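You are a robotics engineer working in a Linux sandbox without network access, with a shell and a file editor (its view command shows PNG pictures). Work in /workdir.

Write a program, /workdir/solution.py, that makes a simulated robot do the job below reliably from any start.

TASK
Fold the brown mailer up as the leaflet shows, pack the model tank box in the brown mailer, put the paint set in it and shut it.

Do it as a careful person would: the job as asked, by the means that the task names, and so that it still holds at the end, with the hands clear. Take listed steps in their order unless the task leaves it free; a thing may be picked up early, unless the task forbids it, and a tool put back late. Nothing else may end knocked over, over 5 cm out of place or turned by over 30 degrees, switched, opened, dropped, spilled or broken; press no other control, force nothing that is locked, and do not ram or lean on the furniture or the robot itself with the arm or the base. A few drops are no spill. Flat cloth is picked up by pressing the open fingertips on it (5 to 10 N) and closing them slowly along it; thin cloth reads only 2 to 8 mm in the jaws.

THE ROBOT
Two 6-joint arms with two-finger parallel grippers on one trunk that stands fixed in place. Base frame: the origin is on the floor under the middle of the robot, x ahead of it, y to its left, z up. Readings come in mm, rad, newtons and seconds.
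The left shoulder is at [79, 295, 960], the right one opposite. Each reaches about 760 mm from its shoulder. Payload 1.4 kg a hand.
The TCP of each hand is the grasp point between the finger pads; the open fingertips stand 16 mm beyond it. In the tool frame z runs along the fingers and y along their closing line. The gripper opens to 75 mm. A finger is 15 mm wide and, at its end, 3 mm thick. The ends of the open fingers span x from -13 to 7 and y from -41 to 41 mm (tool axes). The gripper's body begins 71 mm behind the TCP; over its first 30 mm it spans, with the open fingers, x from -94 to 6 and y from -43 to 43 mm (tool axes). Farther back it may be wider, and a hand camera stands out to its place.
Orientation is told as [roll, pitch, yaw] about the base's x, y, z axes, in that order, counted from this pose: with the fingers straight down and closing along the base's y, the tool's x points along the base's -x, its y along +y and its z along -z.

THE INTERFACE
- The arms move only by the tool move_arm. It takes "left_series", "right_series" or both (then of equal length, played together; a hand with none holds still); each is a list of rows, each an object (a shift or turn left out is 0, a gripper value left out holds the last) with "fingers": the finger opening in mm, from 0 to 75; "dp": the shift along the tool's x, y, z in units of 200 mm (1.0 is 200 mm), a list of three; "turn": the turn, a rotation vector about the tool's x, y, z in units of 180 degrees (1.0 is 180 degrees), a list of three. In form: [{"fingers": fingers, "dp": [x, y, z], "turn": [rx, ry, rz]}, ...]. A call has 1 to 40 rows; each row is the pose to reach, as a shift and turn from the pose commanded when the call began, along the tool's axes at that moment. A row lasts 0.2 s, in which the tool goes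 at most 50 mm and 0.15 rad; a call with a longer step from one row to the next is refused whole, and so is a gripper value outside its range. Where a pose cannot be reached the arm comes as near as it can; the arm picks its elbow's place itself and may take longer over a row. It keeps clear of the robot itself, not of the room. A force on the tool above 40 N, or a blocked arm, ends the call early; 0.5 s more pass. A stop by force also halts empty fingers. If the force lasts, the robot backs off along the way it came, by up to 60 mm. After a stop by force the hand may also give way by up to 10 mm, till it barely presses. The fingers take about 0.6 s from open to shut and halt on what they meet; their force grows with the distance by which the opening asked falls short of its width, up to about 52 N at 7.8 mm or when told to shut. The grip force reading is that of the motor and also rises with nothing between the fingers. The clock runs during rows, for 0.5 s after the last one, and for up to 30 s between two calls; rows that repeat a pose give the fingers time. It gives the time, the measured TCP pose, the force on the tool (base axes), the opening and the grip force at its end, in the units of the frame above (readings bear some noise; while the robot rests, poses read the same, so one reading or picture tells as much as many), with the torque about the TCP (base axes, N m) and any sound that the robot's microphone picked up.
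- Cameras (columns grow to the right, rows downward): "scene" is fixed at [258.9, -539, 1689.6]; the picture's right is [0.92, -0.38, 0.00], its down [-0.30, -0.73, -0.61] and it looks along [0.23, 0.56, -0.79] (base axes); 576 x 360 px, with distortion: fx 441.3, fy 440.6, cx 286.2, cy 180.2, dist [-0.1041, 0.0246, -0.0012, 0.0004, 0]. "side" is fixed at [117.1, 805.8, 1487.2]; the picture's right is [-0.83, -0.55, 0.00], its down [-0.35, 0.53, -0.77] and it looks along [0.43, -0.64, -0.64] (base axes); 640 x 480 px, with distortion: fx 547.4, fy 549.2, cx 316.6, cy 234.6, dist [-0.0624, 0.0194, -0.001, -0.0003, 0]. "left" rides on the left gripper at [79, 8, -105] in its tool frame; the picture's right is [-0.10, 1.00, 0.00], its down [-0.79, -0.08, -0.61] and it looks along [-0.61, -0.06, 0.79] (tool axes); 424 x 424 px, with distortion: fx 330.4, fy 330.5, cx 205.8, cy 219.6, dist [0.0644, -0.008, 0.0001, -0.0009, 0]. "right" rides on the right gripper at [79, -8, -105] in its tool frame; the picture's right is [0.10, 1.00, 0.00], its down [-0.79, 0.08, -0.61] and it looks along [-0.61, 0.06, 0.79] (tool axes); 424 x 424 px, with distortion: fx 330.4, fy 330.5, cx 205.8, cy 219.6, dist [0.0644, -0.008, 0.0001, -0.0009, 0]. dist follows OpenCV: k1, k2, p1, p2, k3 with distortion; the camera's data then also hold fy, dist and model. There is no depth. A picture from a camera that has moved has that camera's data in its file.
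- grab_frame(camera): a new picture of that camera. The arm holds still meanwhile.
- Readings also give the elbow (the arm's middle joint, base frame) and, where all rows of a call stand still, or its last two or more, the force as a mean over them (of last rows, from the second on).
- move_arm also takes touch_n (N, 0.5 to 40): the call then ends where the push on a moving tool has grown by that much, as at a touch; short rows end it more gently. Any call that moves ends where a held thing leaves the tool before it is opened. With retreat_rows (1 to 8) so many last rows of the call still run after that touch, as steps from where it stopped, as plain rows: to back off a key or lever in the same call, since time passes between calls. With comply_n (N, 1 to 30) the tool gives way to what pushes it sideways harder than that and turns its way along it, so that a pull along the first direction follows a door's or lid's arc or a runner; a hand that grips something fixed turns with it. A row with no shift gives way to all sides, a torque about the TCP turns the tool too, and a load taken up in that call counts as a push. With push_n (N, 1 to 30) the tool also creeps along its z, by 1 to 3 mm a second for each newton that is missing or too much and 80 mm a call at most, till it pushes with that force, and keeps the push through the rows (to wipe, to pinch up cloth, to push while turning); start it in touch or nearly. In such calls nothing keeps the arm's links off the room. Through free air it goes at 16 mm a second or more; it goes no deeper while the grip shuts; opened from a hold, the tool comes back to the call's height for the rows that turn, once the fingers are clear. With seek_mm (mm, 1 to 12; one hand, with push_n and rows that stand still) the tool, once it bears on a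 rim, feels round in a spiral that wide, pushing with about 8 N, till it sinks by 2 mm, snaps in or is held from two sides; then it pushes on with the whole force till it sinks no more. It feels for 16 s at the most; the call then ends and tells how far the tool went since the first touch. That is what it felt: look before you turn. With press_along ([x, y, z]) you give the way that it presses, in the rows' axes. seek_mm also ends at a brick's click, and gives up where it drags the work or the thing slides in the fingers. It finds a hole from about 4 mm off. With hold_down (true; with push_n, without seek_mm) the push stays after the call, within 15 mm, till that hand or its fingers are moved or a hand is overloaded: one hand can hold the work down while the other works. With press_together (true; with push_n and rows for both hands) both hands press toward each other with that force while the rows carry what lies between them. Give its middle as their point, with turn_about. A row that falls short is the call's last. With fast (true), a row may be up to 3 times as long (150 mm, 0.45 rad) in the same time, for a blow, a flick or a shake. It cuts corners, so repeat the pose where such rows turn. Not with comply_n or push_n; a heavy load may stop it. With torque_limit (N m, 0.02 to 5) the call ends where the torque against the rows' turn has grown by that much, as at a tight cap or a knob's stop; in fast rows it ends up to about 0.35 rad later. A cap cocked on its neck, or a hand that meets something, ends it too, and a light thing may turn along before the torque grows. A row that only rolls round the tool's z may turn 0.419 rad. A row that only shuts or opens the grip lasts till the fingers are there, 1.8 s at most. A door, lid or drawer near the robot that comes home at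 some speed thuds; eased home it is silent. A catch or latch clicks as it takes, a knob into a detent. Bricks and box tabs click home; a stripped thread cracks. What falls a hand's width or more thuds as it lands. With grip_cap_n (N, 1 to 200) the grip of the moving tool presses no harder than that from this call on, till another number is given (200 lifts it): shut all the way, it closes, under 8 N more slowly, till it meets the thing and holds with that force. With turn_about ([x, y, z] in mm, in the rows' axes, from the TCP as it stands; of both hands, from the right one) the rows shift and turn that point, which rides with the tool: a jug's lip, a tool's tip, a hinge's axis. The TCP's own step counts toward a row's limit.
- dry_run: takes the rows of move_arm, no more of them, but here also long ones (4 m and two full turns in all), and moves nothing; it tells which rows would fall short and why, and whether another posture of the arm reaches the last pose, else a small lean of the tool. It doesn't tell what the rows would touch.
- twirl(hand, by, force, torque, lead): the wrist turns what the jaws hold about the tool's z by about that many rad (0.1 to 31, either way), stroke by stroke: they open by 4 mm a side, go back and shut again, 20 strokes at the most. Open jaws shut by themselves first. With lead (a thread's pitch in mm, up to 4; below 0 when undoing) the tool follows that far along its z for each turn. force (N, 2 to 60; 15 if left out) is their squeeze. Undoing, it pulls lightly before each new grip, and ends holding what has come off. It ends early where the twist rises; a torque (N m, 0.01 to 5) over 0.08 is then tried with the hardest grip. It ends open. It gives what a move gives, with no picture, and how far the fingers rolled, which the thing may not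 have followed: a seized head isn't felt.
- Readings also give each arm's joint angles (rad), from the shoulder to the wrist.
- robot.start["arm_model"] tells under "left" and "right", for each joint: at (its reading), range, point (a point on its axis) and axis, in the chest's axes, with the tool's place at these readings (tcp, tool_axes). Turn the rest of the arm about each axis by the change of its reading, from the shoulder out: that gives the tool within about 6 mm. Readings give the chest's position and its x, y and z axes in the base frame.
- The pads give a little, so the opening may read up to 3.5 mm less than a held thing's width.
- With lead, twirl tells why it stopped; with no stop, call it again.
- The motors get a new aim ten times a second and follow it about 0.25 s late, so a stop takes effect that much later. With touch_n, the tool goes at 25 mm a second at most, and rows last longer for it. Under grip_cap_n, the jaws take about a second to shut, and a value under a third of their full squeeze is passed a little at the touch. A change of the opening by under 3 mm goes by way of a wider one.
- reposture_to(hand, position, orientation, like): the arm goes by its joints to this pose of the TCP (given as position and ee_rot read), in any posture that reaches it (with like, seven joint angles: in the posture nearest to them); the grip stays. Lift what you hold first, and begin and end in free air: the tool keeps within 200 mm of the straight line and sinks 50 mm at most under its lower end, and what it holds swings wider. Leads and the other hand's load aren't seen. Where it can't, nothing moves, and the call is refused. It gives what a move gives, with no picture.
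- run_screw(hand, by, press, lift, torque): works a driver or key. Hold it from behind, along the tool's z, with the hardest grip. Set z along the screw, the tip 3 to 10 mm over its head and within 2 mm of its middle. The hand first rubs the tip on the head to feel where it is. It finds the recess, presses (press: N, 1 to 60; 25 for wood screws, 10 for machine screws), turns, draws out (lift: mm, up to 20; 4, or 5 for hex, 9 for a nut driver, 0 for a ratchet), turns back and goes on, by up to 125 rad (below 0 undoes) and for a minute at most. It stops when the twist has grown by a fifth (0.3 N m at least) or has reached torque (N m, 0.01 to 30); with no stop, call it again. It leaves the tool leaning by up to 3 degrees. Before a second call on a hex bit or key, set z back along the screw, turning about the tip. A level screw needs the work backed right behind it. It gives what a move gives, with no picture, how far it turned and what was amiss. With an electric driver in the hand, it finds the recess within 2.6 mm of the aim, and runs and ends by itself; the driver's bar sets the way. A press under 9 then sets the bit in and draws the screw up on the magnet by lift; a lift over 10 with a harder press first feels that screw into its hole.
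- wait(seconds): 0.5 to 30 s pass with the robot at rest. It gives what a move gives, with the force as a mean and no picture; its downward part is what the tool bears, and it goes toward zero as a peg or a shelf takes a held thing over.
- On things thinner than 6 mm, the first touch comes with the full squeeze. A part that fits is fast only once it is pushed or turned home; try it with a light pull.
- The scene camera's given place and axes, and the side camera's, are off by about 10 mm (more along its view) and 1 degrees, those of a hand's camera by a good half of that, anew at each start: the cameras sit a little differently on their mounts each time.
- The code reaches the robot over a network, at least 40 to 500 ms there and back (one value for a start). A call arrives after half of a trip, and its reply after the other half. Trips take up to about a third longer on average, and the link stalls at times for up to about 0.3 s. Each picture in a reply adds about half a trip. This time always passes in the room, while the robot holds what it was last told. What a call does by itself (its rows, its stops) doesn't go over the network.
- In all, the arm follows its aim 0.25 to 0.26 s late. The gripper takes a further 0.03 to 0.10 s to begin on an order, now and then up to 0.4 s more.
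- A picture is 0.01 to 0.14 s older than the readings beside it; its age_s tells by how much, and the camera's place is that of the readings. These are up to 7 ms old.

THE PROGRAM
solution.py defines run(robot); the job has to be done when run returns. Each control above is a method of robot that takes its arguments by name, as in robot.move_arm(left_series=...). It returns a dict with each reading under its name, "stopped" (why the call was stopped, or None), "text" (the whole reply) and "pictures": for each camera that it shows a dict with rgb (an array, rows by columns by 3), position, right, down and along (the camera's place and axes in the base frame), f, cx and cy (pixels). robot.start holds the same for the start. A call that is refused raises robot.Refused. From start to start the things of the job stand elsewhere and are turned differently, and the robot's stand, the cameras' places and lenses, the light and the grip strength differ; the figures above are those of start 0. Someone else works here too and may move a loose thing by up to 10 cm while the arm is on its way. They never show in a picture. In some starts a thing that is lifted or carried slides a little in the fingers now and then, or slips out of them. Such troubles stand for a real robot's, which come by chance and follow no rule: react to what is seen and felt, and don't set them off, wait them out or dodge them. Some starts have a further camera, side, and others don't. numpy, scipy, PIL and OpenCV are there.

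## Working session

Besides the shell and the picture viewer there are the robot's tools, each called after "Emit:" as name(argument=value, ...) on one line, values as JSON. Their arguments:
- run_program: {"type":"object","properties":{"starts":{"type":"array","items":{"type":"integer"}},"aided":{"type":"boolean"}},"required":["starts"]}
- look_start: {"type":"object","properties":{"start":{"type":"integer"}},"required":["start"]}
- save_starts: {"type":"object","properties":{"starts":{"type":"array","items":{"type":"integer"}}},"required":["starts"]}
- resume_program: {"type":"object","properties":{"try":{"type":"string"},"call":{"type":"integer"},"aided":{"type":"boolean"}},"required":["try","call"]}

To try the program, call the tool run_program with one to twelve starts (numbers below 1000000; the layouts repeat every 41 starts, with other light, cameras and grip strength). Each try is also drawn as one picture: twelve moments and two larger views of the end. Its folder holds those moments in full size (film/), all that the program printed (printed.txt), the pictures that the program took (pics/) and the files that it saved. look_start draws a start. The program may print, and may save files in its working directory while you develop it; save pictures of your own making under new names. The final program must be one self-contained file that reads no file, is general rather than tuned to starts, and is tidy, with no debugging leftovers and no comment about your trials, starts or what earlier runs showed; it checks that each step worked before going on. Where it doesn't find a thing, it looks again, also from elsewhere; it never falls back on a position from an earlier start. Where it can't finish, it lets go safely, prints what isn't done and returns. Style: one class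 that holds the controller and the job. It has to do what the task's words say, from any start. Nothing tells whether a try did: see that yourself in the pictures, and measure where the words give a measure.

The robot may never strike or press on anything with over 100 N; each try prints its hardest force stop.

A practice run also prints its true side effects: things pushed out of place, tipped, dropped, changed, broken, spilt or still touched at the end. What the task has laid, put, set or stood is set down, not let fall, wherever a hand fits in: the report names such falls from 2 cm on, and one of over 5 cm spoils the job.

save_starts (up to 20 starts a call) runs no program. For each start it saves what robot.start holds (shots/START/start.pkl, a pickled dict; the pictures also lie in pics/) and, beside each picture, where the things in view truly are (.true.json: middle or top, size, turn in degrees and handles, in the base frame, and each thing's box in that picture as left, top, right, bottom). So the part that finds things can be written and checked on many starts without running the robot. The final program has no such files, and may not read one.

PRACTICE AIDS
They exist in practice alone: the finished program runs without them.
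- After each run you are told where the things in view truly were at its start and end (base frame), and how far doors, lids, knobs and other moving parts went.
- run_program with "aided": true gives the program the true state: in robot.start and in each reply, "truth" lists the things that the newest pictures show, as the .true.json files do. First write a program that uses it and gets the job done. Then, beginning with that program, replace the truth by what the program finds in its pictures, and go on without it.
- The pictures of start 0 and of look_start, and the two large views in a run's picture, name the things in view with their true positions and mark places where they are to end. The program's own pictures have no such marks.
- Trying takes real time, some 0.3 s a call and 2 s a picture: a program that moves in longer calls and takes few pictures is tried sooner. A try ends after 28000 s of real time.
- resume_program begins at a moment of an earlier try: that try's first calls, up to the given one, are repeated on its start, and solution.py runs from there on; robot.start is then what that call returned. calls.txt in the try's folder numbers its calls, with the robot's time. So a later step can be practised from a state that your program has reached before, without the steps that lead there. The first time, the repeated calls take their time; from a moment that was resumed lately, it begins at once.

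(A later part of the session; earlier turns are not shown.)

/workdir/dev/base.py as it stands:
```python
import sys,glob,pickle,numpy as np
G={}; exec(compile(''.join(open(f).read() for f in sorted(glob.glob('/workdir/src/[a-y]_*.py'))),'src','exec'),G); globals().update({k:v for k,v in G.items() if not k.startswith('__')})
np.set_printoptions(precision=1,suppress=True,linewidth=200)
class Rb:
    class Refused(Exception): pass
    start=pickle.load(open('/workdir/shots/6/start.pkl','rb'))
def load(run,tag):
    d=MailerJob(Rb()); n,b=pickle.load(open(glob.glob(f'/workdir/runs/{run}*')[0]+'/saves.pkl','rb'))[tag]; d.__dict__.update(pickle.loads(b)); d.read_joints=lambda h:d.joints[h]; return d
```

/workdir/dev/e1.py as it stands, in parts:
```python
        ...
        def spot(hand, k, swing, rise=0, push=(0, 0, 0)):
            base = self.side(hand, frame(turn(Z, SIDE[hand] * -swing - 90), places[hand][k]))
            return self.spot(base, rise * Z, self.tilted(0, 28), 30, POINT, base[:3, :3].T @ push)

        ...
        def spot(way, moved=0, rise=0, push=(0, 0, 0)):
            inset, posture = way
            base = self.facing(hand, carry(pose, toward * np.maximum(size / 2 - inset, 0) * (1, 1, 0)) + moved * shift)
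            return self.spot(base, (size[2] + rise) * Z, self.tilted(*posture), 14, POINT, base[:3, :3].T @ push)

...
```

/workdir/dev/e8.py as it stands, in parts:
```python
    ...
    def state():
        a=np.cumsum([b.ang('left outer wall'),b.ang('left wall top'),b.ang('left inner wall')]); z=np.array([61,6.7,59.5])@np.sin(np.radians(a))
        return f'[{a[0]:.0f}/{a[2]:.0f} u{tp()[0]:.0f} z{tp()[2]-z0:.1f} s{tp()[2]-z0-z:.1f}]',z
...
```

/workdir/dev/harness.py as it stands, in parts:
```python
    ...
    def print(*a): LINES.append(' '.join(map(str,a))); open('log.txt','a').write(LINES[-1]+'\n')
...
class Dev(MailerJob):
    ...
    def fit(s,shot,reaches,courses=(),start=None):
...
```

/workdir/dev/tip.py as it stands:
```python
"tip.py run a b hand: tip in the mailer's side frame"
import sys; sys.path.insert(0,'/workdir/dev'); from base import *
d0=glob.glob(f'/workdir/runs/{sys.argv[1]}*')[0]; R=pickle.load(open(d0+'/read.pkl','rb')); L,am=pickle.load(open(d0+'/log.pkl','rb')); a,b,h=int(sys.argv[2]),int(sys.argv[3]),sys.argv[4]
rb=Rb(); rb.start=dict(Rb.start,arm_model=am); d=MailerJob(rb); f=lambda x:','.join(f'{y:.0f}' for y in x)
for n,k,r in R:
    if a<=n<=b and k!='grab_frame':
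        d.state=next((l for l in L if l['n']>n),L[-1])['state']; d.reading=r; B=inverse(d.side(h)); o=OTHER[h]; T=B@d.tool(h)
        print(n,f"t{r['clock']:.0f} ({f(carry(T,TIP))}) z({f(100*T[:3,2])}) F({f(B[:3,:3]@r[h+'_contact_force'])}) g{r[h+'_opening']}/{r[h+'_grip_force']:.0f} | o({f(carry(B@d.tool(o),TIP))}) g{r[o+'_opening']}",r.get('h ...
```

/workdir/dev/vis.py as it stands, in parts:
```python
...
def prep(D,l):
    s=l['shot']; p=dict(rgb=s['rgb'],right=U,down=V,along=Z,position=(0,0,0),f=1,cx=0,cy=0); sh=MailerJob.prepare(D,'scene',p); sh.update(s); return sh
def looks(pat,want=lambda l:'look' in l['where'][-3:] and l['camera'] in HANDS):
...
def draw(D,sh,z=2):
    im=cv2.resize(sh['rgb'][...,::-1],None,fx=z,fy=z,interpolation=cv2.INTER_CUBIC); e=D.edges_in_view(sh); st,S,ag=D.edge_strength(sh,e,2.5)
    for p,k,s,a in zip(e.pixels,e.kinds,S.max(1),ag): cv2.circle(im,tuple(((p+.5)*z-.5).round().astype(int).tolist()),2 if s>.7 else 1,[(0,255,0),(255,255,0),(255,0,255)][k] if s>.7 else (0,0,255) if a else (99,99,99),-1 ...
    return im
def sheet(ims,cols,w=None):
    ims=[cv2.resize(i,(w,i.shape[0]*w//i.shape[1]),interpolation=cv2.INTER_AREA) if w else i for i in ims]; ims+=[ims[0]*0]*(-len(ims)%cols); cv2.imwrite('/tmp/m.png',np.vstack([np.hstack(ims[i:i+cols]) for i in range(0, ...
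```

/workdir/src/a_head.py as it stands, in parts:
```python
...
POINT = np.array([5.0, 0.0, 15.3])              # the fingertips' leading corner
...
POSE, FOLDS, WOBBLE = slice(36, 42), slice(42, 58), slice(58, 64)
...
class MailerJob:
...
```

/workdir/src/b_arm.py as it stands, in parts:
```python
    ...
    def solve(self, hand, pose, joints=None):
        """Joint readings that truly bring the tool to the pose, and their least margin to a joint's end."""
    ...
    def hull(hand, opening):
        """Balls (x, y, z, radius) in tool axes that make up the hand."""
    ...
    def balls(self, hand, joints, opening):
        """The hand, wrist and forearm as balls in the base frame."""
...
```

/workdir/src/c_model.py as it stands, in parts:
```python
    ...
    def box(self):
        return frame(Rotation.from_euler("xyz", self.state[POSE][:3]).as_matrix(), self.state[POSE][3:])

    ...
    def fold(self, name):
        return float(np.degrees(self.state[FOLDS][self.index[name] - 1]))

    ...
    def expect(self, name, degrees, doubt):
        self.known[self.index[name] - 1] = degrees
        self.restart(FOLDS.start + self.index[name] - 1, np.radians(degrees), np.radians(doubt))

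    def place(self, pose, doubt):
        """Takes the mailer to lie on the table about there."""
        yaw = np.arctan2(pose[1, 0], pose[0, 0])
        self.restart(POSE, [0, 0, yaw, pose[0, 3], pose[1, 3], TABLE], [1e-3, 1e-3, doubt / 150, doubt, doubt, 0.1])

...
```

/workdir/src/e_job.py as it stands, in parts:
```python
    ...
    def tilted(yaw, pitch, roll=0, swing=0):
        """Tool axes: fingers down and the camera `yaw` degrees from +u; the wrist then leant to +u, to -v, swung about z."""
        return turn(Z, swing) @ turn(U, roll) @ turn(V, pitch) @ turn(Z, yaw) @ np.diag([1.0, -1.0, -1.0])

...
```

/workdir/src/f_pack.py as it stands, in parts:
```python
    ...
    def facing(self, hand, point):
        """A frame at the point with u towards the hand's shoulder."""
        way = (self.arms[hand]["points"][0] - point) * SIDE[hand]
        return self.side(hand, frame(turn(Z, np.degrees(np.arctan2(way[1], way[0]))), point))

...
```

View /tmp/m.png

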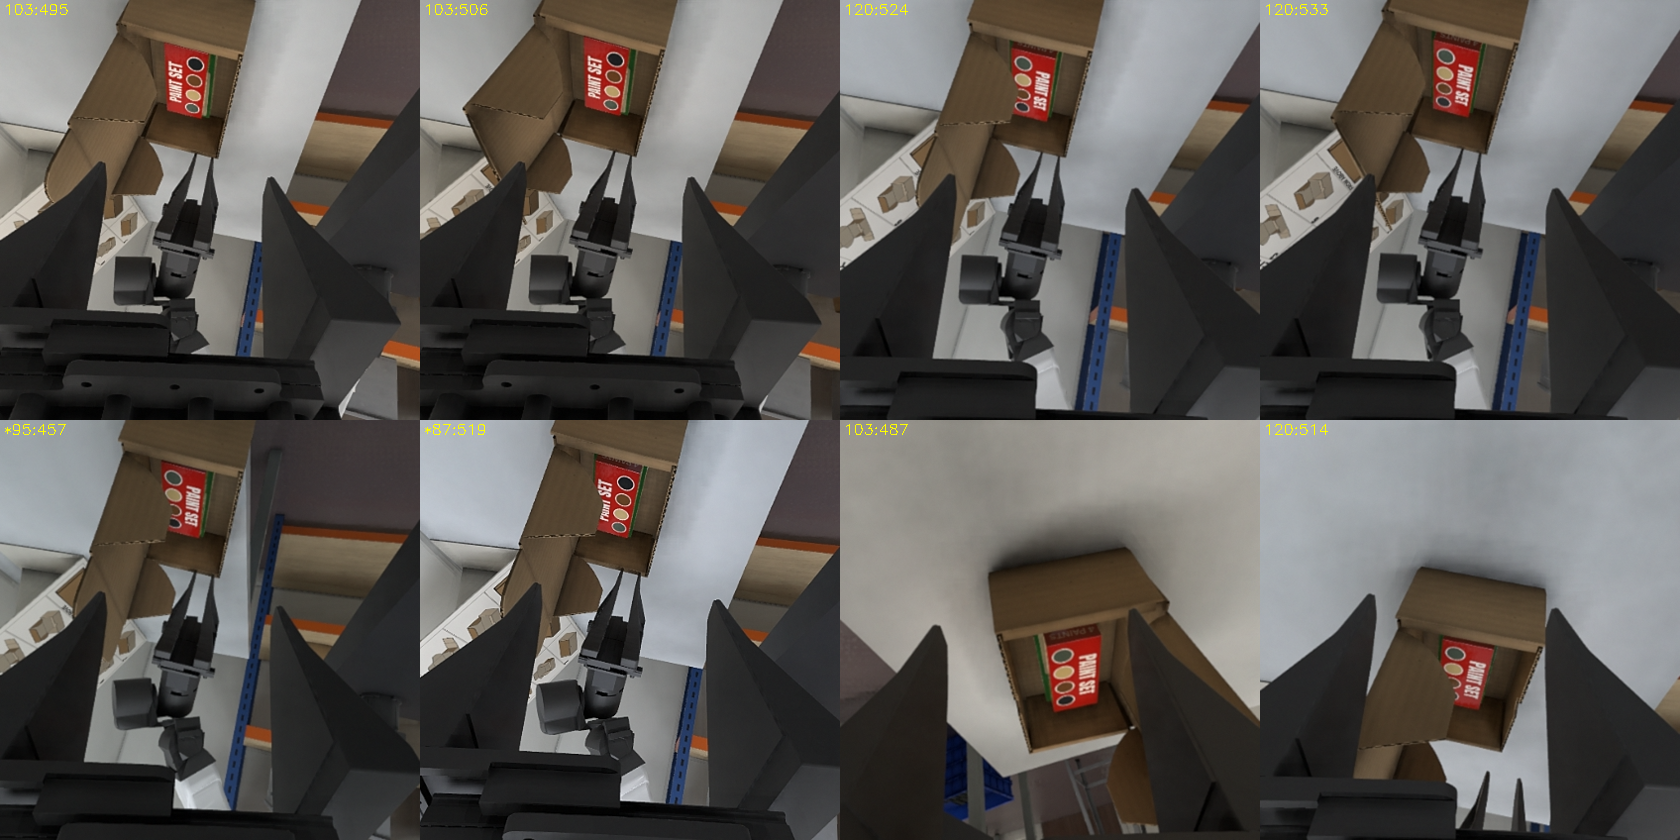

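```bash
cd /workdir/dev; cat > /tmp/t.py <<'E'
import sys; sys.path.insert(0,'/workdir/dev')
from vis import *
ims=[]
for pat in ('069*103','069*120','069*95','069*87','068*66','068*52'):
  try:
    for name,l,D,prior,fresh,m in looks(pat,lambda l:'shut' in l['where'] and l['camera']=='right' and 'look' in l['where'][-3:]):
        sh=prep(D,l); true=D.state.copy(); o=f"{name} {l['n']} true lid={fresh.get('lid')} tuck={fresh.get('tuck')} back={fresh.get('back')}: "
        for courses in ([{'tuck':(-15,75)},{'lid':(-25,50)}],[{'lid':(-25,50)},{'tuck':(-15,75)}],[{'tuck':(-15,75)}]):
            D.state=prior.copy(); D.spread=l['spread'].copy(); D.known=np.degrees(prior[FOLDS])
            D.place(D.box(),8)
            for p,d in zip(D.panels[1:],D.known): D.expect(p.name,d,4)
            q=D.fit(sh,(30,18,10,6),courses); o+=f"| q{q:.2f} lid {D.fold('lid'):.0f} tuck {D.fold('tuck'):.0f} back {D.fold('back'):.0f} "
        print(o); ims.append(draw(D,sh))
  except Exception as e: print(pat,e)
sheet(ims[:12],4,480)
E
python /tmp/t.py
```

```text
069_start103 495 true lid=0.4 tuck=0.8 back=84.3: | q0.73 lid 0 tuck 2 back 84 | q0.73 lid -0 tuck 2 back 84 | q0.74 lid 0 tuck 2 back 84 
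069_start103 506 true lid=-7.4 tuck=55.5 back=83.2: | q0.66 lid -6 tuck 57 back 82 | q0.66 lid -6 tuck 56 back 82 | q0.66 lid -6 tuck 56 back 82 
069_start120 524 true lid=-0.1 tuck=-1.2 back=90.3: | q0.72 lid 1 tuck 1 back 89 | q0.72 lid 1 tuck 1 back 89 | q0.72 lid 1 tuck 1 back 89 
069_start120 533 true lid=1.4 tuck=49.4 back=83.2: | q0.65 lid 3 tuck 53 back 81 | q0.65 lid 3 tuck 49 back 81 | q0.66 lid 4 tuck 49 back 81 
069_start95 457 true lid=0.8 tuck=-1.2 back=91.2: | q0.67 lid 1 tuck 0 back 91 | q0.67 lid 1 tuck -0 back 91 | q0.68 lid 1 tuck -0 back 91 
069_start87 519 true lid=1.1 tuck=-1.2 back=90.8: | q0.70 lid 2 tuck -1 back 90 | q0.70 lid 2 tuck 0 back 90 | q0.70 lid 2 tuck -0 back 89 
068*66 [Errno 2] No such file or directory: '/workdir/runs/068_start66/log.pkl'
068*52 [Errno 2] No such file or directory: '/workdir/runs/068_start52/log.pkl'
```

View /tmp/m.png

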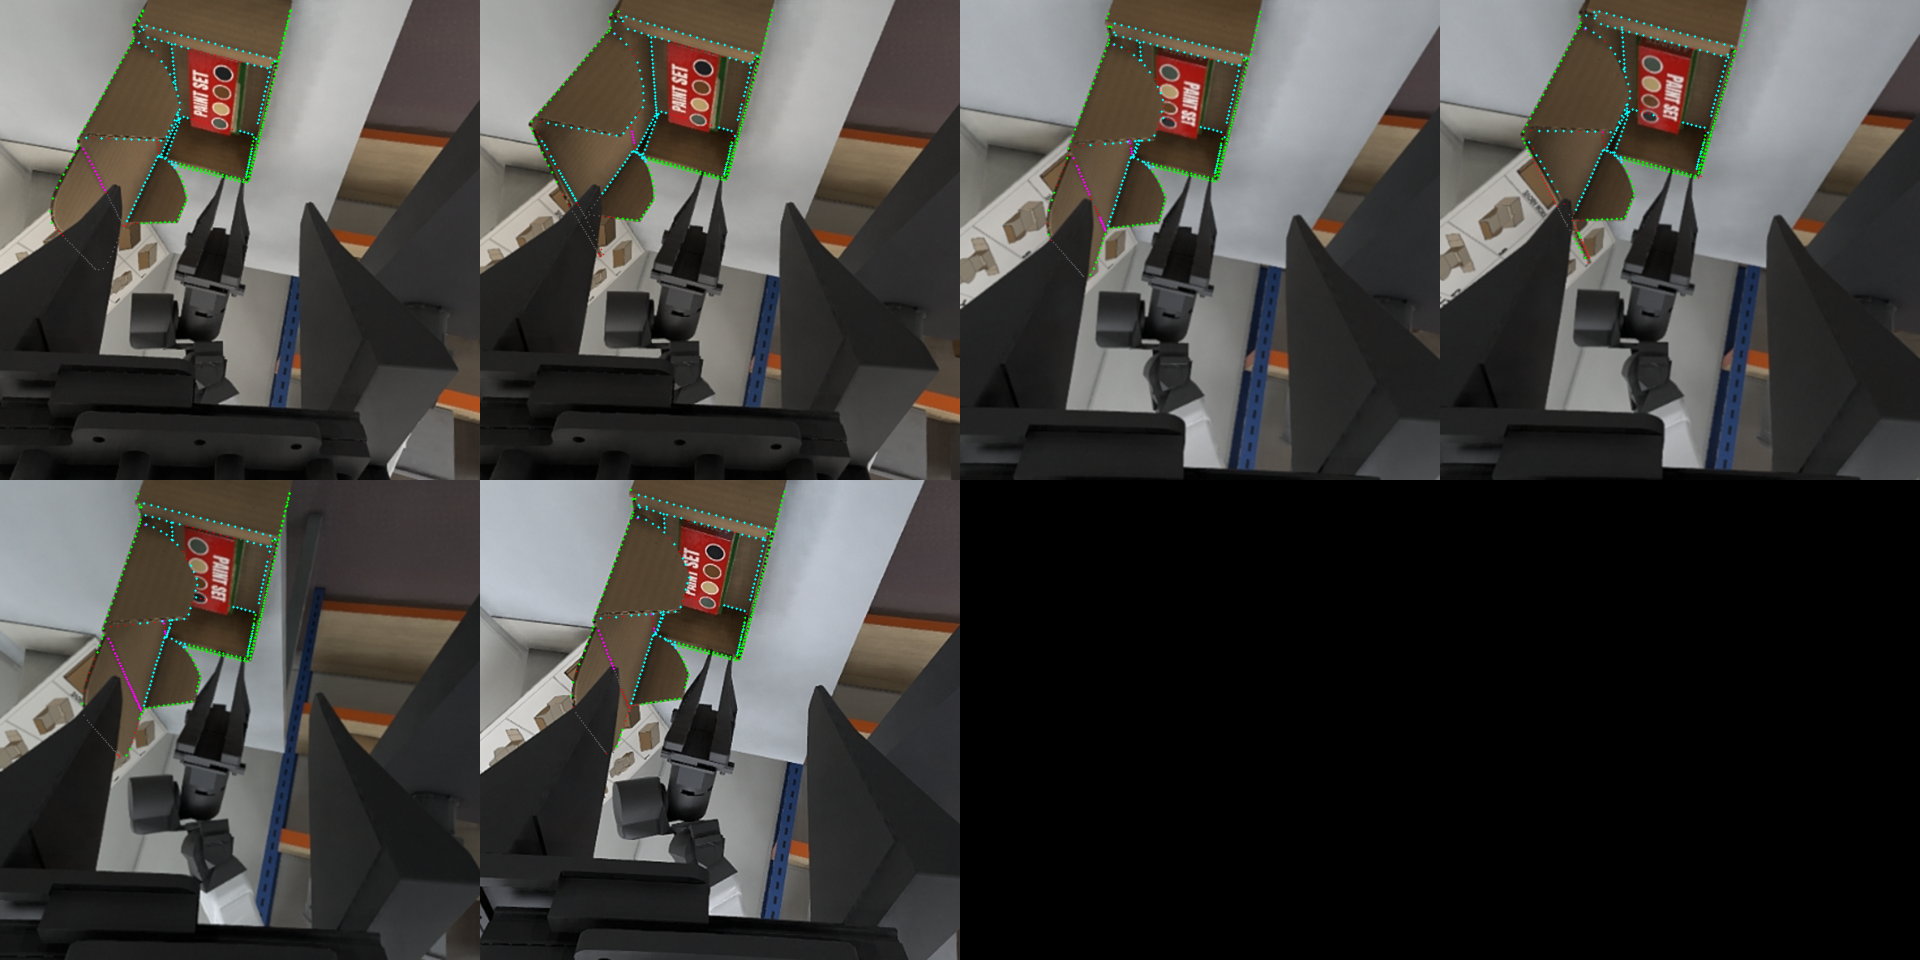

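```bash
cd /workdir; grep -n "close_side\|Could\|click\|==" runs/069*100*/log.txt | head -50; for r in 95 87 96; do grep -n "close_wing\|TXT\|Could" runs/069_start$r/log.txt | tail -12; done
```

```text
1:== find the mailer 0
7:== make room 21
12:== lay the blank out 33
18:== raise the front wall 78
26:== raise the back wall 131
31:== close the right side 180
32:[193 t325] close_side r q65 rfe=0 rbe=-11/-14
36:[219 t401] close_side r q66 back=82
37:[235 t432] close_side r q64 ro=88 rt=79 ri=96/103
38:  TXT 240 heard: click
39:[243 t443] close_side r q64 ro=87 rt=79 ri=96/99
40:[255 t459] close_side r q71 ro=87 rt=80 ri=96
41:== close the left side 255
42:[269 t477] close_side l q62 lfe=1 lbe=-11/-14
46:[310 t571] close_side l q63 tilt1 lo=0 lt=2 li=3
47:[326 t604] close_side l q50 lo=50 lt=37/33 li=69/72
48:[337 t628] close_side l q51 lo=50 lt=38/34 li=69
49:Could not close the left side yet: the left side does not latch
50:  in close_side:1671 l(122,-22,109) m(2,-2,-1) F(-2,1,0) g74.6/0 r(31,-53,28) m(-0,1,-1) F(-0,1,4) g2.1/58
53:[363 t662] close_side l q55 lfe=61/88
54:[374 t687] close_side l q50 lo=50 lt=38/34 li=70
55:[385 t712] close_side l q48 lo=50 lt=37 li=70
56:[396 t736] close_side l q52 lo=50 lt=37 li=70
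57:Could not close the left side yet: the left side does not latch
58:  in close_side:1671 l(121,-21,111) m(0,-1,1) F(-2,2,-0) g74.5/0 r(35,-53,26) m(3,-3,-3) F(-0,0,3) g1.9/58
61:[423 t771] close_side l q49
62:[434 t795] close_side l q55 lo=49/52 lt=29/34 li=74
63:[445 t820] close_side l q52 lo=50 lt=38/34 li=69
64:[456 t844] close_side l q49 lo=48/52 lt=33 li=67/72
65:Could not close the left side yet: the left side does not latch
66:  in close_side:1671 l(122,-21,109) m(0,-3,-1) F(-1,1,-0) g74.5/0 r(33,-52,27) m(2,-2,-2) F(0,2,4) g2.2/58
69:[481 t878] close_side l q50
70:[492 t902] close_side l q50 lo=50 lt=36 li=70
71:[503 t927] close_side l q50 lo=50 lt=38/34 li=70
72:[514 t952] close_side l q50 lo=50 lt=37 li=70
73:Could not close the left side yet: the left side does not latch
74:  in close_side:1671 l(120,-20,110) m(-0,-0,-0) F(-2,2,-0) g74.6/0 r(33,-53,27) m(2,-2,-2) F(-1,-1,3) g2.3/58
31:  TXT 192 heard: click
39:  TXT 255 heard: click
58:[388 t738] close_wing l q63
59:[390 t740] close_wing l q68 lid=1 lw=2
60:  TXT 398 the right forearm leant on something, up to 10 N
61:[400 t761] close_wing l q59 e(-2,-4,-1) lid=-2/1 lw=15
62:[410 t782] close_wing l q56 e(-3,-5,-1) lid=2 lw=91
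63:[415 t790] close_wing l q50 e(-3,-4,-1)
65:[430 t814] close_wing r q57
66:[432 t816] close_wing r q57 lid=2 rw=3
67:[441 t836] close_wing r q53 e(1,6,0) lid=-1 lw=98/92 rw=90
68:[446 t844] close_wing r q67
40:  TXT 284 heard: click
56:Could not pack the paint set yet: the right hand missed the paint set
68:[448 t923] close_wing l q60 tilt1
69:[450 t926] close_wing l q66 tilt1 lid=0 lw=2
70:  TXT 458 the right forearm leant on something, up to 13 N
71:[460 t947] close_wing l q66 e(0,-5,-0) tilt1 lid=3 lw=13
72:[470 t970] close_wing l q63 e(-1,-4,-1) lid=1 lw=94
73:[475 t978] close_wing l q61
75:[490 t1004] close_wing r q52
76:[492 t1008] close_wing r q59 lid=3/0 lw=103/95 rw=2
77:[502 t1029] close_wing r q56 e(2,4,-0) lid=-0 rw=91
79:[508 t1039] close_wing r q48 e(-0,4,-0) lw=84/95 rw=87/122
37:  TXT 199 stopped in row 3 (right hand): the force on the tool passed its limit at 40 N (the readings are from after the stop); the commanded pose is now the measured one
38:Could not close the right side yet: a move was cut short: stopped in row 3 (right hand): the force on the tool passed its limit at 40 N (the readings are from after the stop); the commanded pose is now the measured one
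45:  TXT 245 heard: click
53:  TXT 302 stopped in row 3 (left hand): the force on the tool passed its limit at 40 N (the readings are from after the stop); the commanded pose is now the measured one
54:Could not close the left side yet: a move was cut short: stopped in row 3 (left hand): the force on the tool passed its limit at 40 N (the readings are from after the stop); the commanded pose is now the measured one
60:  TXT 343 heard: click
91:Could not pack the paint set yet: the paint set cannot be taken where it lies
113:Could not pack the paint set yet: the paint set cannot be taken where it lies
131:  TXT 621 stopped in row 4 (right hand): the force on the tool passed its limit at 40 N (the readings are from after the stop); the commanded pose is now the measured one
132:Could not pack the paint set yet: a move was cut short: stopped in row 4 (right hand): the force on the tool passed its limit at 40 N (the readings are from after the stop); the commanded pose is now the measured one
153:  TXT 693 stopped in row 4 (right hand): the force on the tool passed its limit at 40 N (the readings are from after the stop); the commanded pose is now the measured one
154:Could not pack the paint set yet: a move was cut short: stopped in row 4 (right hand): the force on the tool passed its limit at 40 N (the readings are from after the stop); the commanded pose is now the measured one
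```

```bash
cd /workdir; python dev/tip.py 069_start100 311 337 left; echo; python dev/tip.py 069_start100 220 235 right; echo; python dev/tip.py 069_start103 297 323 left; python dev/tip.py 069_start95 391 410 left
```

```text
311 t578 (233,-15,28) z(-69,42,-59) F(-1,-1,2) g0.3/42 | o(-30,-55,29) g2.1 
312 t579 (232,-16,5) z(-69,42,-59) F(-0,-0,1) g0.3/42 | o(-37,-56,33) g2.1 
313 t580 (231,-14,5) z(-69,42,-58) F(-0,-1,1) g0.3/42 | o(-37,-56,33) g2.1 
314 t581 (208,-16,6) z(-69,43,-58) F(1,0,1) g0.3/42 | o(-37,-56,33) g2.1 
315 t582 (208,-16,6) z(-69,43,-58) F(1,2,1) g0.3/42 | o(-31,-52,29) g2.1 
316 t583 (208,-16,6) z(-69,43,-58) F(1,0,1) g0.3/42 | o(-32,-52,28) g2.1 
317 t587 (81,-8,64) z(-0,43,-90) F(1,-0,3) g70.0/0 | o(-32,-52,28) g2.1 
318 t590 (74,-5,19) z(-1,44,-90) F(-1,0,2) g32.2/2 | o(-32,-52,28) g2.1 
319 t592 (86,-4,16) z(1,44,-90) F(-2,0,-0) g8.2/54 | o(-32,-52,28) g2.1 
320 t594 (86,-4,16) z(0,44,-90) F(-1,2,1) g8.8/10 | o(-32,-52,28) g2.1 
321 t595 (86,-7,8) z(1,43,-90) F(1,-1,16) g8.9/10 | o(-33,-52,28) g2.1 
322 t596 (86,-4,11) z(1,44,-90) F(2,-3,4) g8.9/10 | o(-33,-52,28) g2.1 
323 t598 (85,-4,11) z(1,44,-90) F(-0,-0,0) g28.3/0 | o(-33,-52,28) g2.1 
324 t600 (83,-9,92) z(-1,42,-91) F(-0,2,-3) g28.3/0 | o(-32,-53,28) g2.1 
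325 t604 (121,-22,109) z(-17,17,-97) F(-1,2,-0) g74.7/0 | o(-32,-53,28) g2.1 
327 t609 (121,-10,85) z(-49,42,-76) F(1,-0,2) g69.6/0 | o(-31,-53,28) g2.1 
328 t612 (62,-9,66) z(-49,43,-76) F(2,1,0) g69.7/1 | o(-31,-53,28) g2.1 
329 t614 (76,-6,18) z(1,43,-90) F(-0,0,3) g32.1/1 | o(-31,-53,28) g2.1 
330 t617 (87,-6,14) z(1,43,-90) F(-2,2,-0) g8.0/58 | o(-32,-53,28) g2.1 
331 t618 (87,-6,14) z(1,44,-90) F(-2,1,-0) g9.0/10 | o(-32,-53,28) g2.1 
332 t620 (86,-8,8) z(1,43,-90) F(1,-1,19) g9.1/11 | o(-32,-53,28) g2.1 
333 t621 (87,-5,10) z(1,43,-90) F(1,-2,7) g9.1/10 | o(-32,-53,28) g2.1 
334 t623 (86,-5,11) z(1,44,-90) F(1,1,0) g27.8/0 | o(-32,-53,28) g2.1 
335 t625 (84,-10,91) z(-1,42,-91) F(-1,0,-1) g28.0/0 | o(-31,-54,28) g2.1 
336 t628 (122,-23,109) z(-17,17,-97) F(-2,1,0) g74.6/0 | o(-31,-54,28) g2.1 

220 t407 (234,-13,28) z(-69,42,-59) F(-0,1,4) g0.2/42 | o(-27,-58,8) g2.1 
221 t408 (232,-13,4) z(-70,42,-58) F(1,-2,4) g0.2/42 | o(-31,-52,12) g2.1 
222 t409 (233,-10,5) z(-70,41,-58) F(-1,0,-2) g0.2/43 | o(-31,-52,13) g2.1 
223 t410 (208,-11,6) z(-70,42,-58) F(1,1,-2) g0.2/42 | o(-31,-52,13) g2.1 
224 t411 (209,-11,5) z(-69,42,-58) F(2,0,-2) g0.2/42 | o(-30,-53,8) g2.1 
225 t412 (209,-11,5) z(-69,42,-58) F(1,2,-2) g0.2/42 | o(-30,-54,8) g2.1 
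226 t416 (84,-6,65) z(1,43,-90) F(1,-2,3) g69.8/0 | o(-30,-53,8) g2.1 
227 t419 (75,-4,17) z(0,44,-90) F(2,-0,3) g32.3/1 | o(-30,-53,8) g2.1 
228 t421 (85,-3,14) z(0,44,-90) F(-0,2,2) g8.4/58 | o(-31,-53,8) g2.1 
229 t422 (85,-3,14) z(0,44,-90) F(-1,1,1) g9.2/10 | o(-31,-53,8) g2.1 
230 t424 (86,-4,7) z(0,44,-90) F(0,1,16) g9.3/11 | o(-31,-53,8) g2.1 
231 t425 (85,-3,8) z(-0,45,-89) F(1,-1,5) g9.2/10 | o(-31,-53,8) g2.1 
232 t426 (86,-5,6) z(-0,44,-90) F(-0,0,1) g28.3/0 | o(-31,-53,8) g2.1 
233 t429 (87,-6,90) z(0,42,-91) F(0,-1,-2) g28.3/0 | o(-31,-53,8) g2.1 
234 t432 (120,-19,110) z(-18,17,-97) F(-2,1,-1) g74.8/0 | o(-30,-53,8) g2.1 

297 t630 (239,-16,29) z(-69,43,-59) F(0,0,2) g0.0/44 | o(-24,-58,28) g2.2 
298 t632 (236,-18,5) z(-69,42,-58) F(-1,-1,3) g0.0/44 | o(-31,-55,33) g2.2 
299 t632 (235,-16,6) z(-69,43,-58) F(2,0,-3) g0.0/45 | o(-31,-56,33) g2.2 
300 t634 (213,-17,6) z(-69,43,-58) F(2,0,-1) g0.0/44 | o(-31,-55,33) g2.2 
301 t635 (213,-16,6) z(-69,43,-58) F(2,1,-2) g0.0/44 | o(-29,-54,28) g2.2 
302 t636 (213,-16,6) z(-69,43,-58) F(1,1,-2) g0.0/45 | o(-30,-54,28) g2.2 
303 t641 (80,-8,64) z(-0,42,-91) F(-1,0,3) g70.3/0 | o(-32,-53,28) g2.1 
304 t644 (72,-5,18) z(-1,43,-90) F(-1,0,3) g32.5/0 | o(-32,-52,28) g2.1 
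305 t646 (83,-4,17) z(-1,44,-90) F(-2,1,3) g8.7/23 | o(-33,-52,28) g2.1 
306 t648 (83,-4,17) z(-1,44,-90) F(-2,2,2) g8.7/23 | o(-33,-52,28) g2.1 
307 t650 (84,-6,14) z(-1,43,-90) F(1,-4,22) g8.7/23 | o(-33,-52,28) g2.1 
308 t651 (83,-4,16) z(-1,44,-90) F(1,-5,12) g8.7/23 | o(-33,-52,28) g2.1 
309 t653 (82,-4,9) z(-1,43,-90) F(-1,-2,3) g27.9/0 | o(-33,-52,28) g2.1 
310 t655 (83,-7,91) z(-1,42,-91) F(-0,1,-1) g27.8/0 | o(-32,-53,28) g2.2 
311 t659 (119,-17,114) z(-18,18,-97) F(-3,3,-0) g74.7/0 | o(-32,-53,28) g2.2 
313 t665 (124,-9,87) z(-49,42,-76) F(-1,0,1) g69.6/0 | o(-30,-55,28) g2.2 
314 t668 (62,-9,67) z(-50,42,-76) F(3,-4,1) g69.4/0 | o(-30,-55,28) g2.2 
315 t671 (76,-7,16) z(0,43,-90) F(-0,-1,2) g32.0/1 | o(-30,-55,28) g2.1 
316 t673 (85,-6,13) z(0,43,-90) F(-1,1,0) g8.5/58 | o(-31,-55,28) g2.1 
317 t675 (85,-6,13) z(0,43,-90) F(-2,2,-0) g8.8/10 | o(-31,-55,28) g2.1 
318 t677 (86,-7,5) z(-0,43,-90) F(-1,-1,13) g9.1/11 | o(-31,-55,28) g2.1 click
319 t678 (85,-5,7) z(-0,44,-90) F(2,-2,2) g9.0/10 | o(-31,-55,28) g2.1 
320 t680 (91,-6,7) z(2,43,-90) F(2,-1,4) g28.0/0 | o(-31,-55,28) g2.1 
321 t682 (87,-7,91) z(-0,43,-90) F(0,0,-2) g27.9/0 | o(-31,-55,28) g2.1 
322 t687 (120,-21,108) z(-18,17,-97) F(1,-0,0) g75.0/0 | o(-31,-55,27) g2.1 
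391 t745 (143,111,123) z(-88,0,-47) F(-1,0,1) g53.7/0 | o(-34,-51,27) g2.0 
392 t746 (117,108,108) z(-88,-1,-47) F(2,-1,1) g53.7/0 | o(-34,-51,27) g2.0 
393 t747 (117,113,111) z(-89,1,-47) F(-1,2,-2) g53.7/0 | o(-34,-51,27) g2.0 
394 t748 (117,110,109) z(-88,0,-47) F(-1,3,-1) g53.7/0 | o(-34,-51,27) g2.0 
395 t751 (91,62,114) z(-87,5,-48) F(5,2,-1) g53.9/0 | o(-35,-51,27) g2.0 
396 t754 (45,71,116) z(-88,5,-48) F(5,-2,2) g21.4/0 | o(-40,-53,26) g2.0 
397 t755 (40,70,112) z(-88,2,-48) F(3,-0,2) g0.0/39 | o(-40,-53,26) g2.0 
398 t758 (117,43,113) z(-88,4,-47) F(-2,5,-2) g74.8/0 | o(-36,-62,26) g2.1 
399 t761 (165,-40,224) z(-55,15,-82) F(-0,0,-1) g74.9/0 | o(-36,-60,26) g2.0 
401 t765 (146,81,126) z(-88,-0,-47) F(-0,0,2) g53.9/0 | o(-34,-46,27) g2.0 
402 t767 (120,80,110) z(-88,-0,-47) F(1,-1,1) g53.9/0 | o(-34,-46,27) g2.0 
403 t768 (122,81,111) z(-88,0,-47) F(-0,-2,-1) g53.9/0 | o(-34,-46,27) g2.0 
404 t768 (120,80,111) z(-88,-0,-47) F(-0,0,-1) g53.9/0 | o(-34,-46,27) g2.0 
405 t771 (82,31,109) z(-88,1,-47) F(3,-1,-1) g53.6/0 | o(-34,-46,27) g2.0 
406 t774 (39,44,110) z(-88,2,-47) F(4,-2,1) g21.3/0 | o(-35,-45,27) g2.0 
407 t776 (36,48,109) z(-88,1,-48) F(2,-0,2) g8.1/26 | o(-35,-45,27) g2.0 
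408 t779 (116,13,111) z(-88,0,-47) F(-3,3,-2) g74.9/0 | o(-35,-45,27) g2.0 
409 t782 (165,-40,226) z(-55,15,-82) F(1,-0,-2) g74.9/0 | o(-35,-45,27) g2.0 
```

```bash
cd /workdir/dev; cat > /tmp/t.py <<'E'
import sys; sys.path.insert(0,'/workdir/dev')
from base import *
d=MailerJob(Rb()); d.read_joints=lambda h:d.joints[h]
print(np.degrees(d.arms['right']['range']))
L=pickle.load(open('/workdir/dev/lay.pkl','rb')); S=d.arms['right']['points'][0]
for k in range(41):
    P=L[k][3]; c=np.array(P['centre']); r=np.linalg.norm((c-S)[:2])
    if r>660:
        b=np.degrees(np.arctan2(*(c-S)[1::-1])); a=(P['yaw']-b+90)%180-90
        print(k,c.round(),f'r{r:.0f} rel yaw {a:.0f} near corner {r-50*abs(np.cos(np.radians(a)))-22*abs(np.sin(np.radians(a))):.0f}')
for post in ((0,10),(0,22),(0,32),(0,38),(0,42),(0,46),(90,35),(90,42),(108,35),(108,42),(108,48),(108,54),(-90,42),(-108,42),(-108,48),(180,30),(180,38),(135,40),(-135,40)):
    o=[]
    for lim in (30,35,40):
        best=None
        for r in range(600,800,2):
            p=np.array([S[0]+r*np.cos(.15),S[1]+r*np.sin(.15),767]); sp=d.spot(d.facing('right',p),(0,0,0),d.tilted(*post),14,POINT)
            q,m=d.solve('right',sp.pose)
            if m>0.1 and np.degrees(q[2])>lim: best=(r,q,sp)
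        o.append(best and best[0])
    if best:
        b=d.balls('right',best[1],14)[len(d.hull('right',0))-27:]
        print(post,o,np.degrees(best[1]).round(),'bodytable',((b[:,2]-b[:,3]).min()-750).round())
E
python /tmp/t.py; grep -h "pull paint\|land pull\|find_thing r" ../runs/069_start{82,91,96,121,111,87}/log.txt | cut -c1-110 | head -90
```

```text
[[-148.  173.]
 [ -88.  118.]
 [   2.  175.]
 [ -88.   88.]
 [   2.  178.]
 [-118.  118.]]
0 [744. -78. 758.] r719 rel yaw -18 near corner 665
9 [ 767. -129.  758.] r727 rel yaw -54 near corner 680
14 [ 773. -122.  758.] r735 rel yaw 41 near corner 683
29 [ 778. -221.  758.] r722 rel yaw -80 near corner 692
39 [ 750. -150.  758.] r706 rel yaw -14 near corner 652
(0, 32) [622, 618, 612] [ 9. 70. 41. 35. 90.  0.] bodytable 54.0
(0, 38) [646, 644, 638] [ 9. 71. 41. 28. 90.  0.] bodytable 40.0
(0, 42) [664, 660, 654] [ 9. 72. 42. 23. 90.  0.] bodytable 31.0
(0, 46) [680, 676, 670] [ 9. 73. 41. 18. 90.  0.] bodytable 21.0
(90, 35) [674, 670, 666] [ 14.  74.  40.  29.  93. -86.] bodytable 69.0
(90, 42) [698, 694, 690] [ 14.  76.  41.  20.  93. -86.] bodytable 59.0
(108, 35) [686, 682, 678] [  13.   75.   41.   28.   93. -104.] bodytable 55.0
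(108, 42) [710, 706, 702] [  13.   77.   40.   19.   93. -105.] bodytable 42.0
(108, 48) [726, 722, 718] [  13.   79.   41.   10.   93. -105.] bodytable 31.0
(108, 54) [740, 736, 732] [  13.   82.   41.    2.   94. -105.] bodytable 19.0
(-90, 42) [698, 694, 690] [ 4. 76. 41. 20. 87. 86.] bodytable 59.0
(-108, 42) [710, 706, 702] [  4.  77.  40.  19.  87. 105.] bodytable 42.0
(-108, 48) [726, 722, 718] [  4.  79.  41.  10.  87. 105.] bodytable 31.0
[401] find_thing r paint r0.7 at [760. -46.] e[12. 16.  0.] 2 tilt0
  pull paint [ 632. -108.]
  land pull_thing rise-0 r(-192,267,18) m(3,2,-2) F(6,-4,7) g13.9/0 25.0
[411] find_thing r paint r0.9 at [752. -49.] e[ 4. 13.  0.] 2 tilt0
[413] find_thing r paint r0.9 at [747. -47.] e[-1. 15.  0.] 3 tilt0
  pull paint [ 624. -109.]
  land pull_thing rise0 r(-183,256,19) m(2,-2,-3) F(-2,0,6) g13.8/0 40.0
[453] find_thing r paint r0.7 at [746. -52.] e[-2. 10.  0.] 2 tilt0
  pull paint [ 624. -112.]
[360] find_thing r paint r2.3 at [ 814. -103.] e[61. 22.  0.] 0 tilt0
  pull paint [ 590. -103.]
[391] find_thing r paint r0.4 at [ 749. -125.] e[-4.  1.  0.] 1 tilt0
[393] find_thing r paint r0.4 at [ 751. -126.] e[-2. -0.  0.] 2 tilt0
  pull paint [ 627. -126.]
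  land pull_thing rise4 r(-25,389,16) m(1,-2,-9) F(7,-6,8) g14.2/0 18.0
[403] find_thing r paint r0.4 at [ 753. -125.] e[-5.  0.  0.] 1 tilt0
[405] find_thing r paint r0.6 at [ 752. -126.] e[-7. -1.  0.] 1 tilt0
  pull paint [ 565. -126.]
  land pull_thing rise-4 r(-28,381,14) m(-0,2,-3) F(5,-4,8) g13.9/0 31.0
[414] find_thing r paint r1.4 at [ 750. -122.] e[-8.  3.  0.] 3 tilt0
[416] find_thing r paint r0.5 at [ 753. -126.] e[-5. -2.  0.] 1 tilt0
  pull paint [ 565. -126.]
  land pull_thing rise-2 r(-29,383,14) m(-0,4,-4) F(-3,3,6) g14.2/0 29.0
[425] find_thing r paint r1.5 at [ 750. -123.] e[-8.  2.  0.] 3 tilt0
[427] find_thing r paint r0.4 at [ 754. -125.] e[-4. -1.  0.] 1 tilt0
  pull paint [ 566. -125.]
  land pull_thing rise-3 r(-32,382,14) m(-2,2,-4) F(-4,2,7) g14.3/0 27.0
[466] find_thing r paint r0.5 at [ 751. -121.] e[-7.  4.  0.] 1 tilt0
[468] find_thing r paint r0.5 at [ 751. -126.] e[-7. -2.  0.] 1 tilt0
  pull paint [ 564. -126.]
  land pull_thing rise-2 r(-28,379,15) m(-4,-0,-3) F(-5,4,5) g14.1/0 31.0
[507] find_thing r paint r0.6 at [ 750. -123.] e[-9.  1.  0.] 1 tilt0
  pull paint [ 564. -123.]
  land pull_thing rise-3 r(-29,388,14) m(-2,0,-3) F(2,-2,7) g14.2/0 20.0
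[517] find_thing r paint r1.4 at [ 755. -119.] e[-8.  2.  0.] 3 tilt0
[519] find_thing r paint r0.6 at [ 756. -121.] e[-7. -1.  0.] 1 tilt0
  pull paint [ 567. -121.]
  land pull_thing rise1 l(99,373,24) m(1,0,-1) F(0,-0,5) g14.3/0 80.0
[444] find_thing r paint r0.3 at [ 779. -146.] e[  1. -13.   0.] -2 tilt0
  pull paint [ 644. -159.]
  land pull_thing rise-1 r(-96,345,17) m(-3,3,-2) F(-5,4,6) g14.1/0 26.0
[453] find_thing r paint r0.4 at [ 778. -144.] e[ -0. -11.   0.] -2 tilt0
[455] find_thing r paint r0.6 at [ 777. -149.] e[ -2. -16.   0.] -2 tilt0
  pull paint [ 642. -160.]
  land pull_thing rise-2 r(-96,348,15) m(-4,3,-3) F(-4,2,6) g14.6/0 24.0
[464] find_thing r paint r0.4 at [ 778. -143.] e[ -1. -11.   0.] -1 tilt0
[466] find_thing r paint r0.6 at [ 776. -147.] e[ -3. -15.   0.] -1 tilt0
  pull paint [ 641. -160.]
  land pull_thing rise-1 r(-94,345,16) m(-1,1,-4) F(3,-3,8) g13.6/0 25.0
[475] find_thing r paint r0.5 at [ 779. -143.] e[  1. -11.   0.] -2 tilt0
[477] find_thing r paint r0.4 at [ 777. -147.] e[ -2. -15.   0.] -2 tilt0
  pull paint [ 642. -160.]
  land pull_thing rise-0 r(-93,344,16) m(0,0,-4) F(1,-1,7) g14.4/0 23.0
[516] find_thing r paint r0.6 at [ 775. -147.] e[ -3. -14.   0.] -2 tilt0
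[518] find_thing r paint r0.3 at [ 777. -146.] e[ -2. -13.   0.] -2 tilt0
  pull paint [ 642. -159.]
  land pull_thing rise-2 r(-98,347,17) m(-0,3,-2) F(-4,2,7) g14.1/0 23.0
[527] find_thing r paint r0.7 at [ 780. -143.] e[  1. -10.   0.] -2 tilt0
[529] find_thing r paint r0.4 at [ 774. -147.] e[ -5. -14.   0.] -2 tilt0
  pull paint [ 640. -159.]
  land pull_thing rise-1 r(-97,347,16) m(1,2,-4) F(-3,1,6) g13.8/0 19.0
[538] find_thing r paint r0.4 at [ 777. -143.] e[ -0. -11.   0.] -3 tilt0
[540] find_thing r paint r0.4 at [ 774. -148.] e[ -3. -15.   0.] -2 tilt0
  pull paint [ 641. -160.]
  land pull_thing rise-2 r(-95,343,15) m(-1,-1,-4) F(6,-4,7) g13.9/0 27.0
[549] find_thing r paint r0.5 at [ 775. -143.] e[ -3. -11.   0.] -2 tilt0
[551] find_thing r paint r0.3 at [ 778. -147.] e[  0. -14.   0.] -3 tilt0
  pull paint [ 643. -159.]
  land pull_thing rise-2 r(-101,346,16) m(-4,0,-2) F(2,-1,8) g14.1/0 21.0
[590] find_thing r paint r0.4 at [ 777. -145.] e[ -0. -12.   0.] -3 tilt0
[592] find_thing r paint r0.7 at [ 774. -148.] e[ -3. -15.   0.] -2 tilt0
  pull paint [ 641. -160.]
  land pull_thing rise-1 r(-96,342,16) m(-0,-1,-4) F(0,-1,6) g13.4/0 28.0
[601] find_thing r paint r0.6 at [ 775. -145.] e[ -3. -12.   0.] -2 tilt0
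[603] find_thing r paint r0.3 at [ 779. -147.] e[  1. -15.   0.] -3 tilt0
  pull paint [ 643. -160.]
  land pull_thing rise-2 r(-95,342,16) m(1,-1,-3) F(-2,1,7) g14.6/0 27.0
[613] find_thing r paint r0.5 at [ 779. -143.] e[  0. -10.   0.] -3 tilt0
[615] find_thing r paint r0.4 at [ 775. -147.] e[ -4. -15.   0.] -3 tilt0
  pull paint [ 641. -160.]
  land pull_thing rise-2 r(-95,347,17) m(1,4,-2) F(-4,3,7) g13.7/0 27.0
[654] find_thing r paint r0.3 at [ 778. -147.] e[ -1. -15.   0.] -3 tilt0
  pull paint [ 643. -159.]
  land pull_thing rise-2 r(-99,345,16) m(1,1,-3) F(3,-2,8) g14.0/0 21.0
[663] find_thing r paint r0.5 at [ 779. -144.] e[  0. -10.   0.] -2 tilt0
[665] find_thing r paint r0.4 at [ 778. -147.] e[ -0. -14.   0.] -3 tilt0
  pull paint [ 643. -159.]
  land pull_thing rise-1 r(-101,342,16) m(-1,-3,-4) F(-3,2,5) g14.3/0 19.0
[674] find_thing r paint r0.6 at [ 775. -145.] e[ -2. -11.   0.] -2 tilt0
[676] find_thing r paint r0.3 at [ 777. -147.] e[ -0. -13.   0.] -3 tilt0
```

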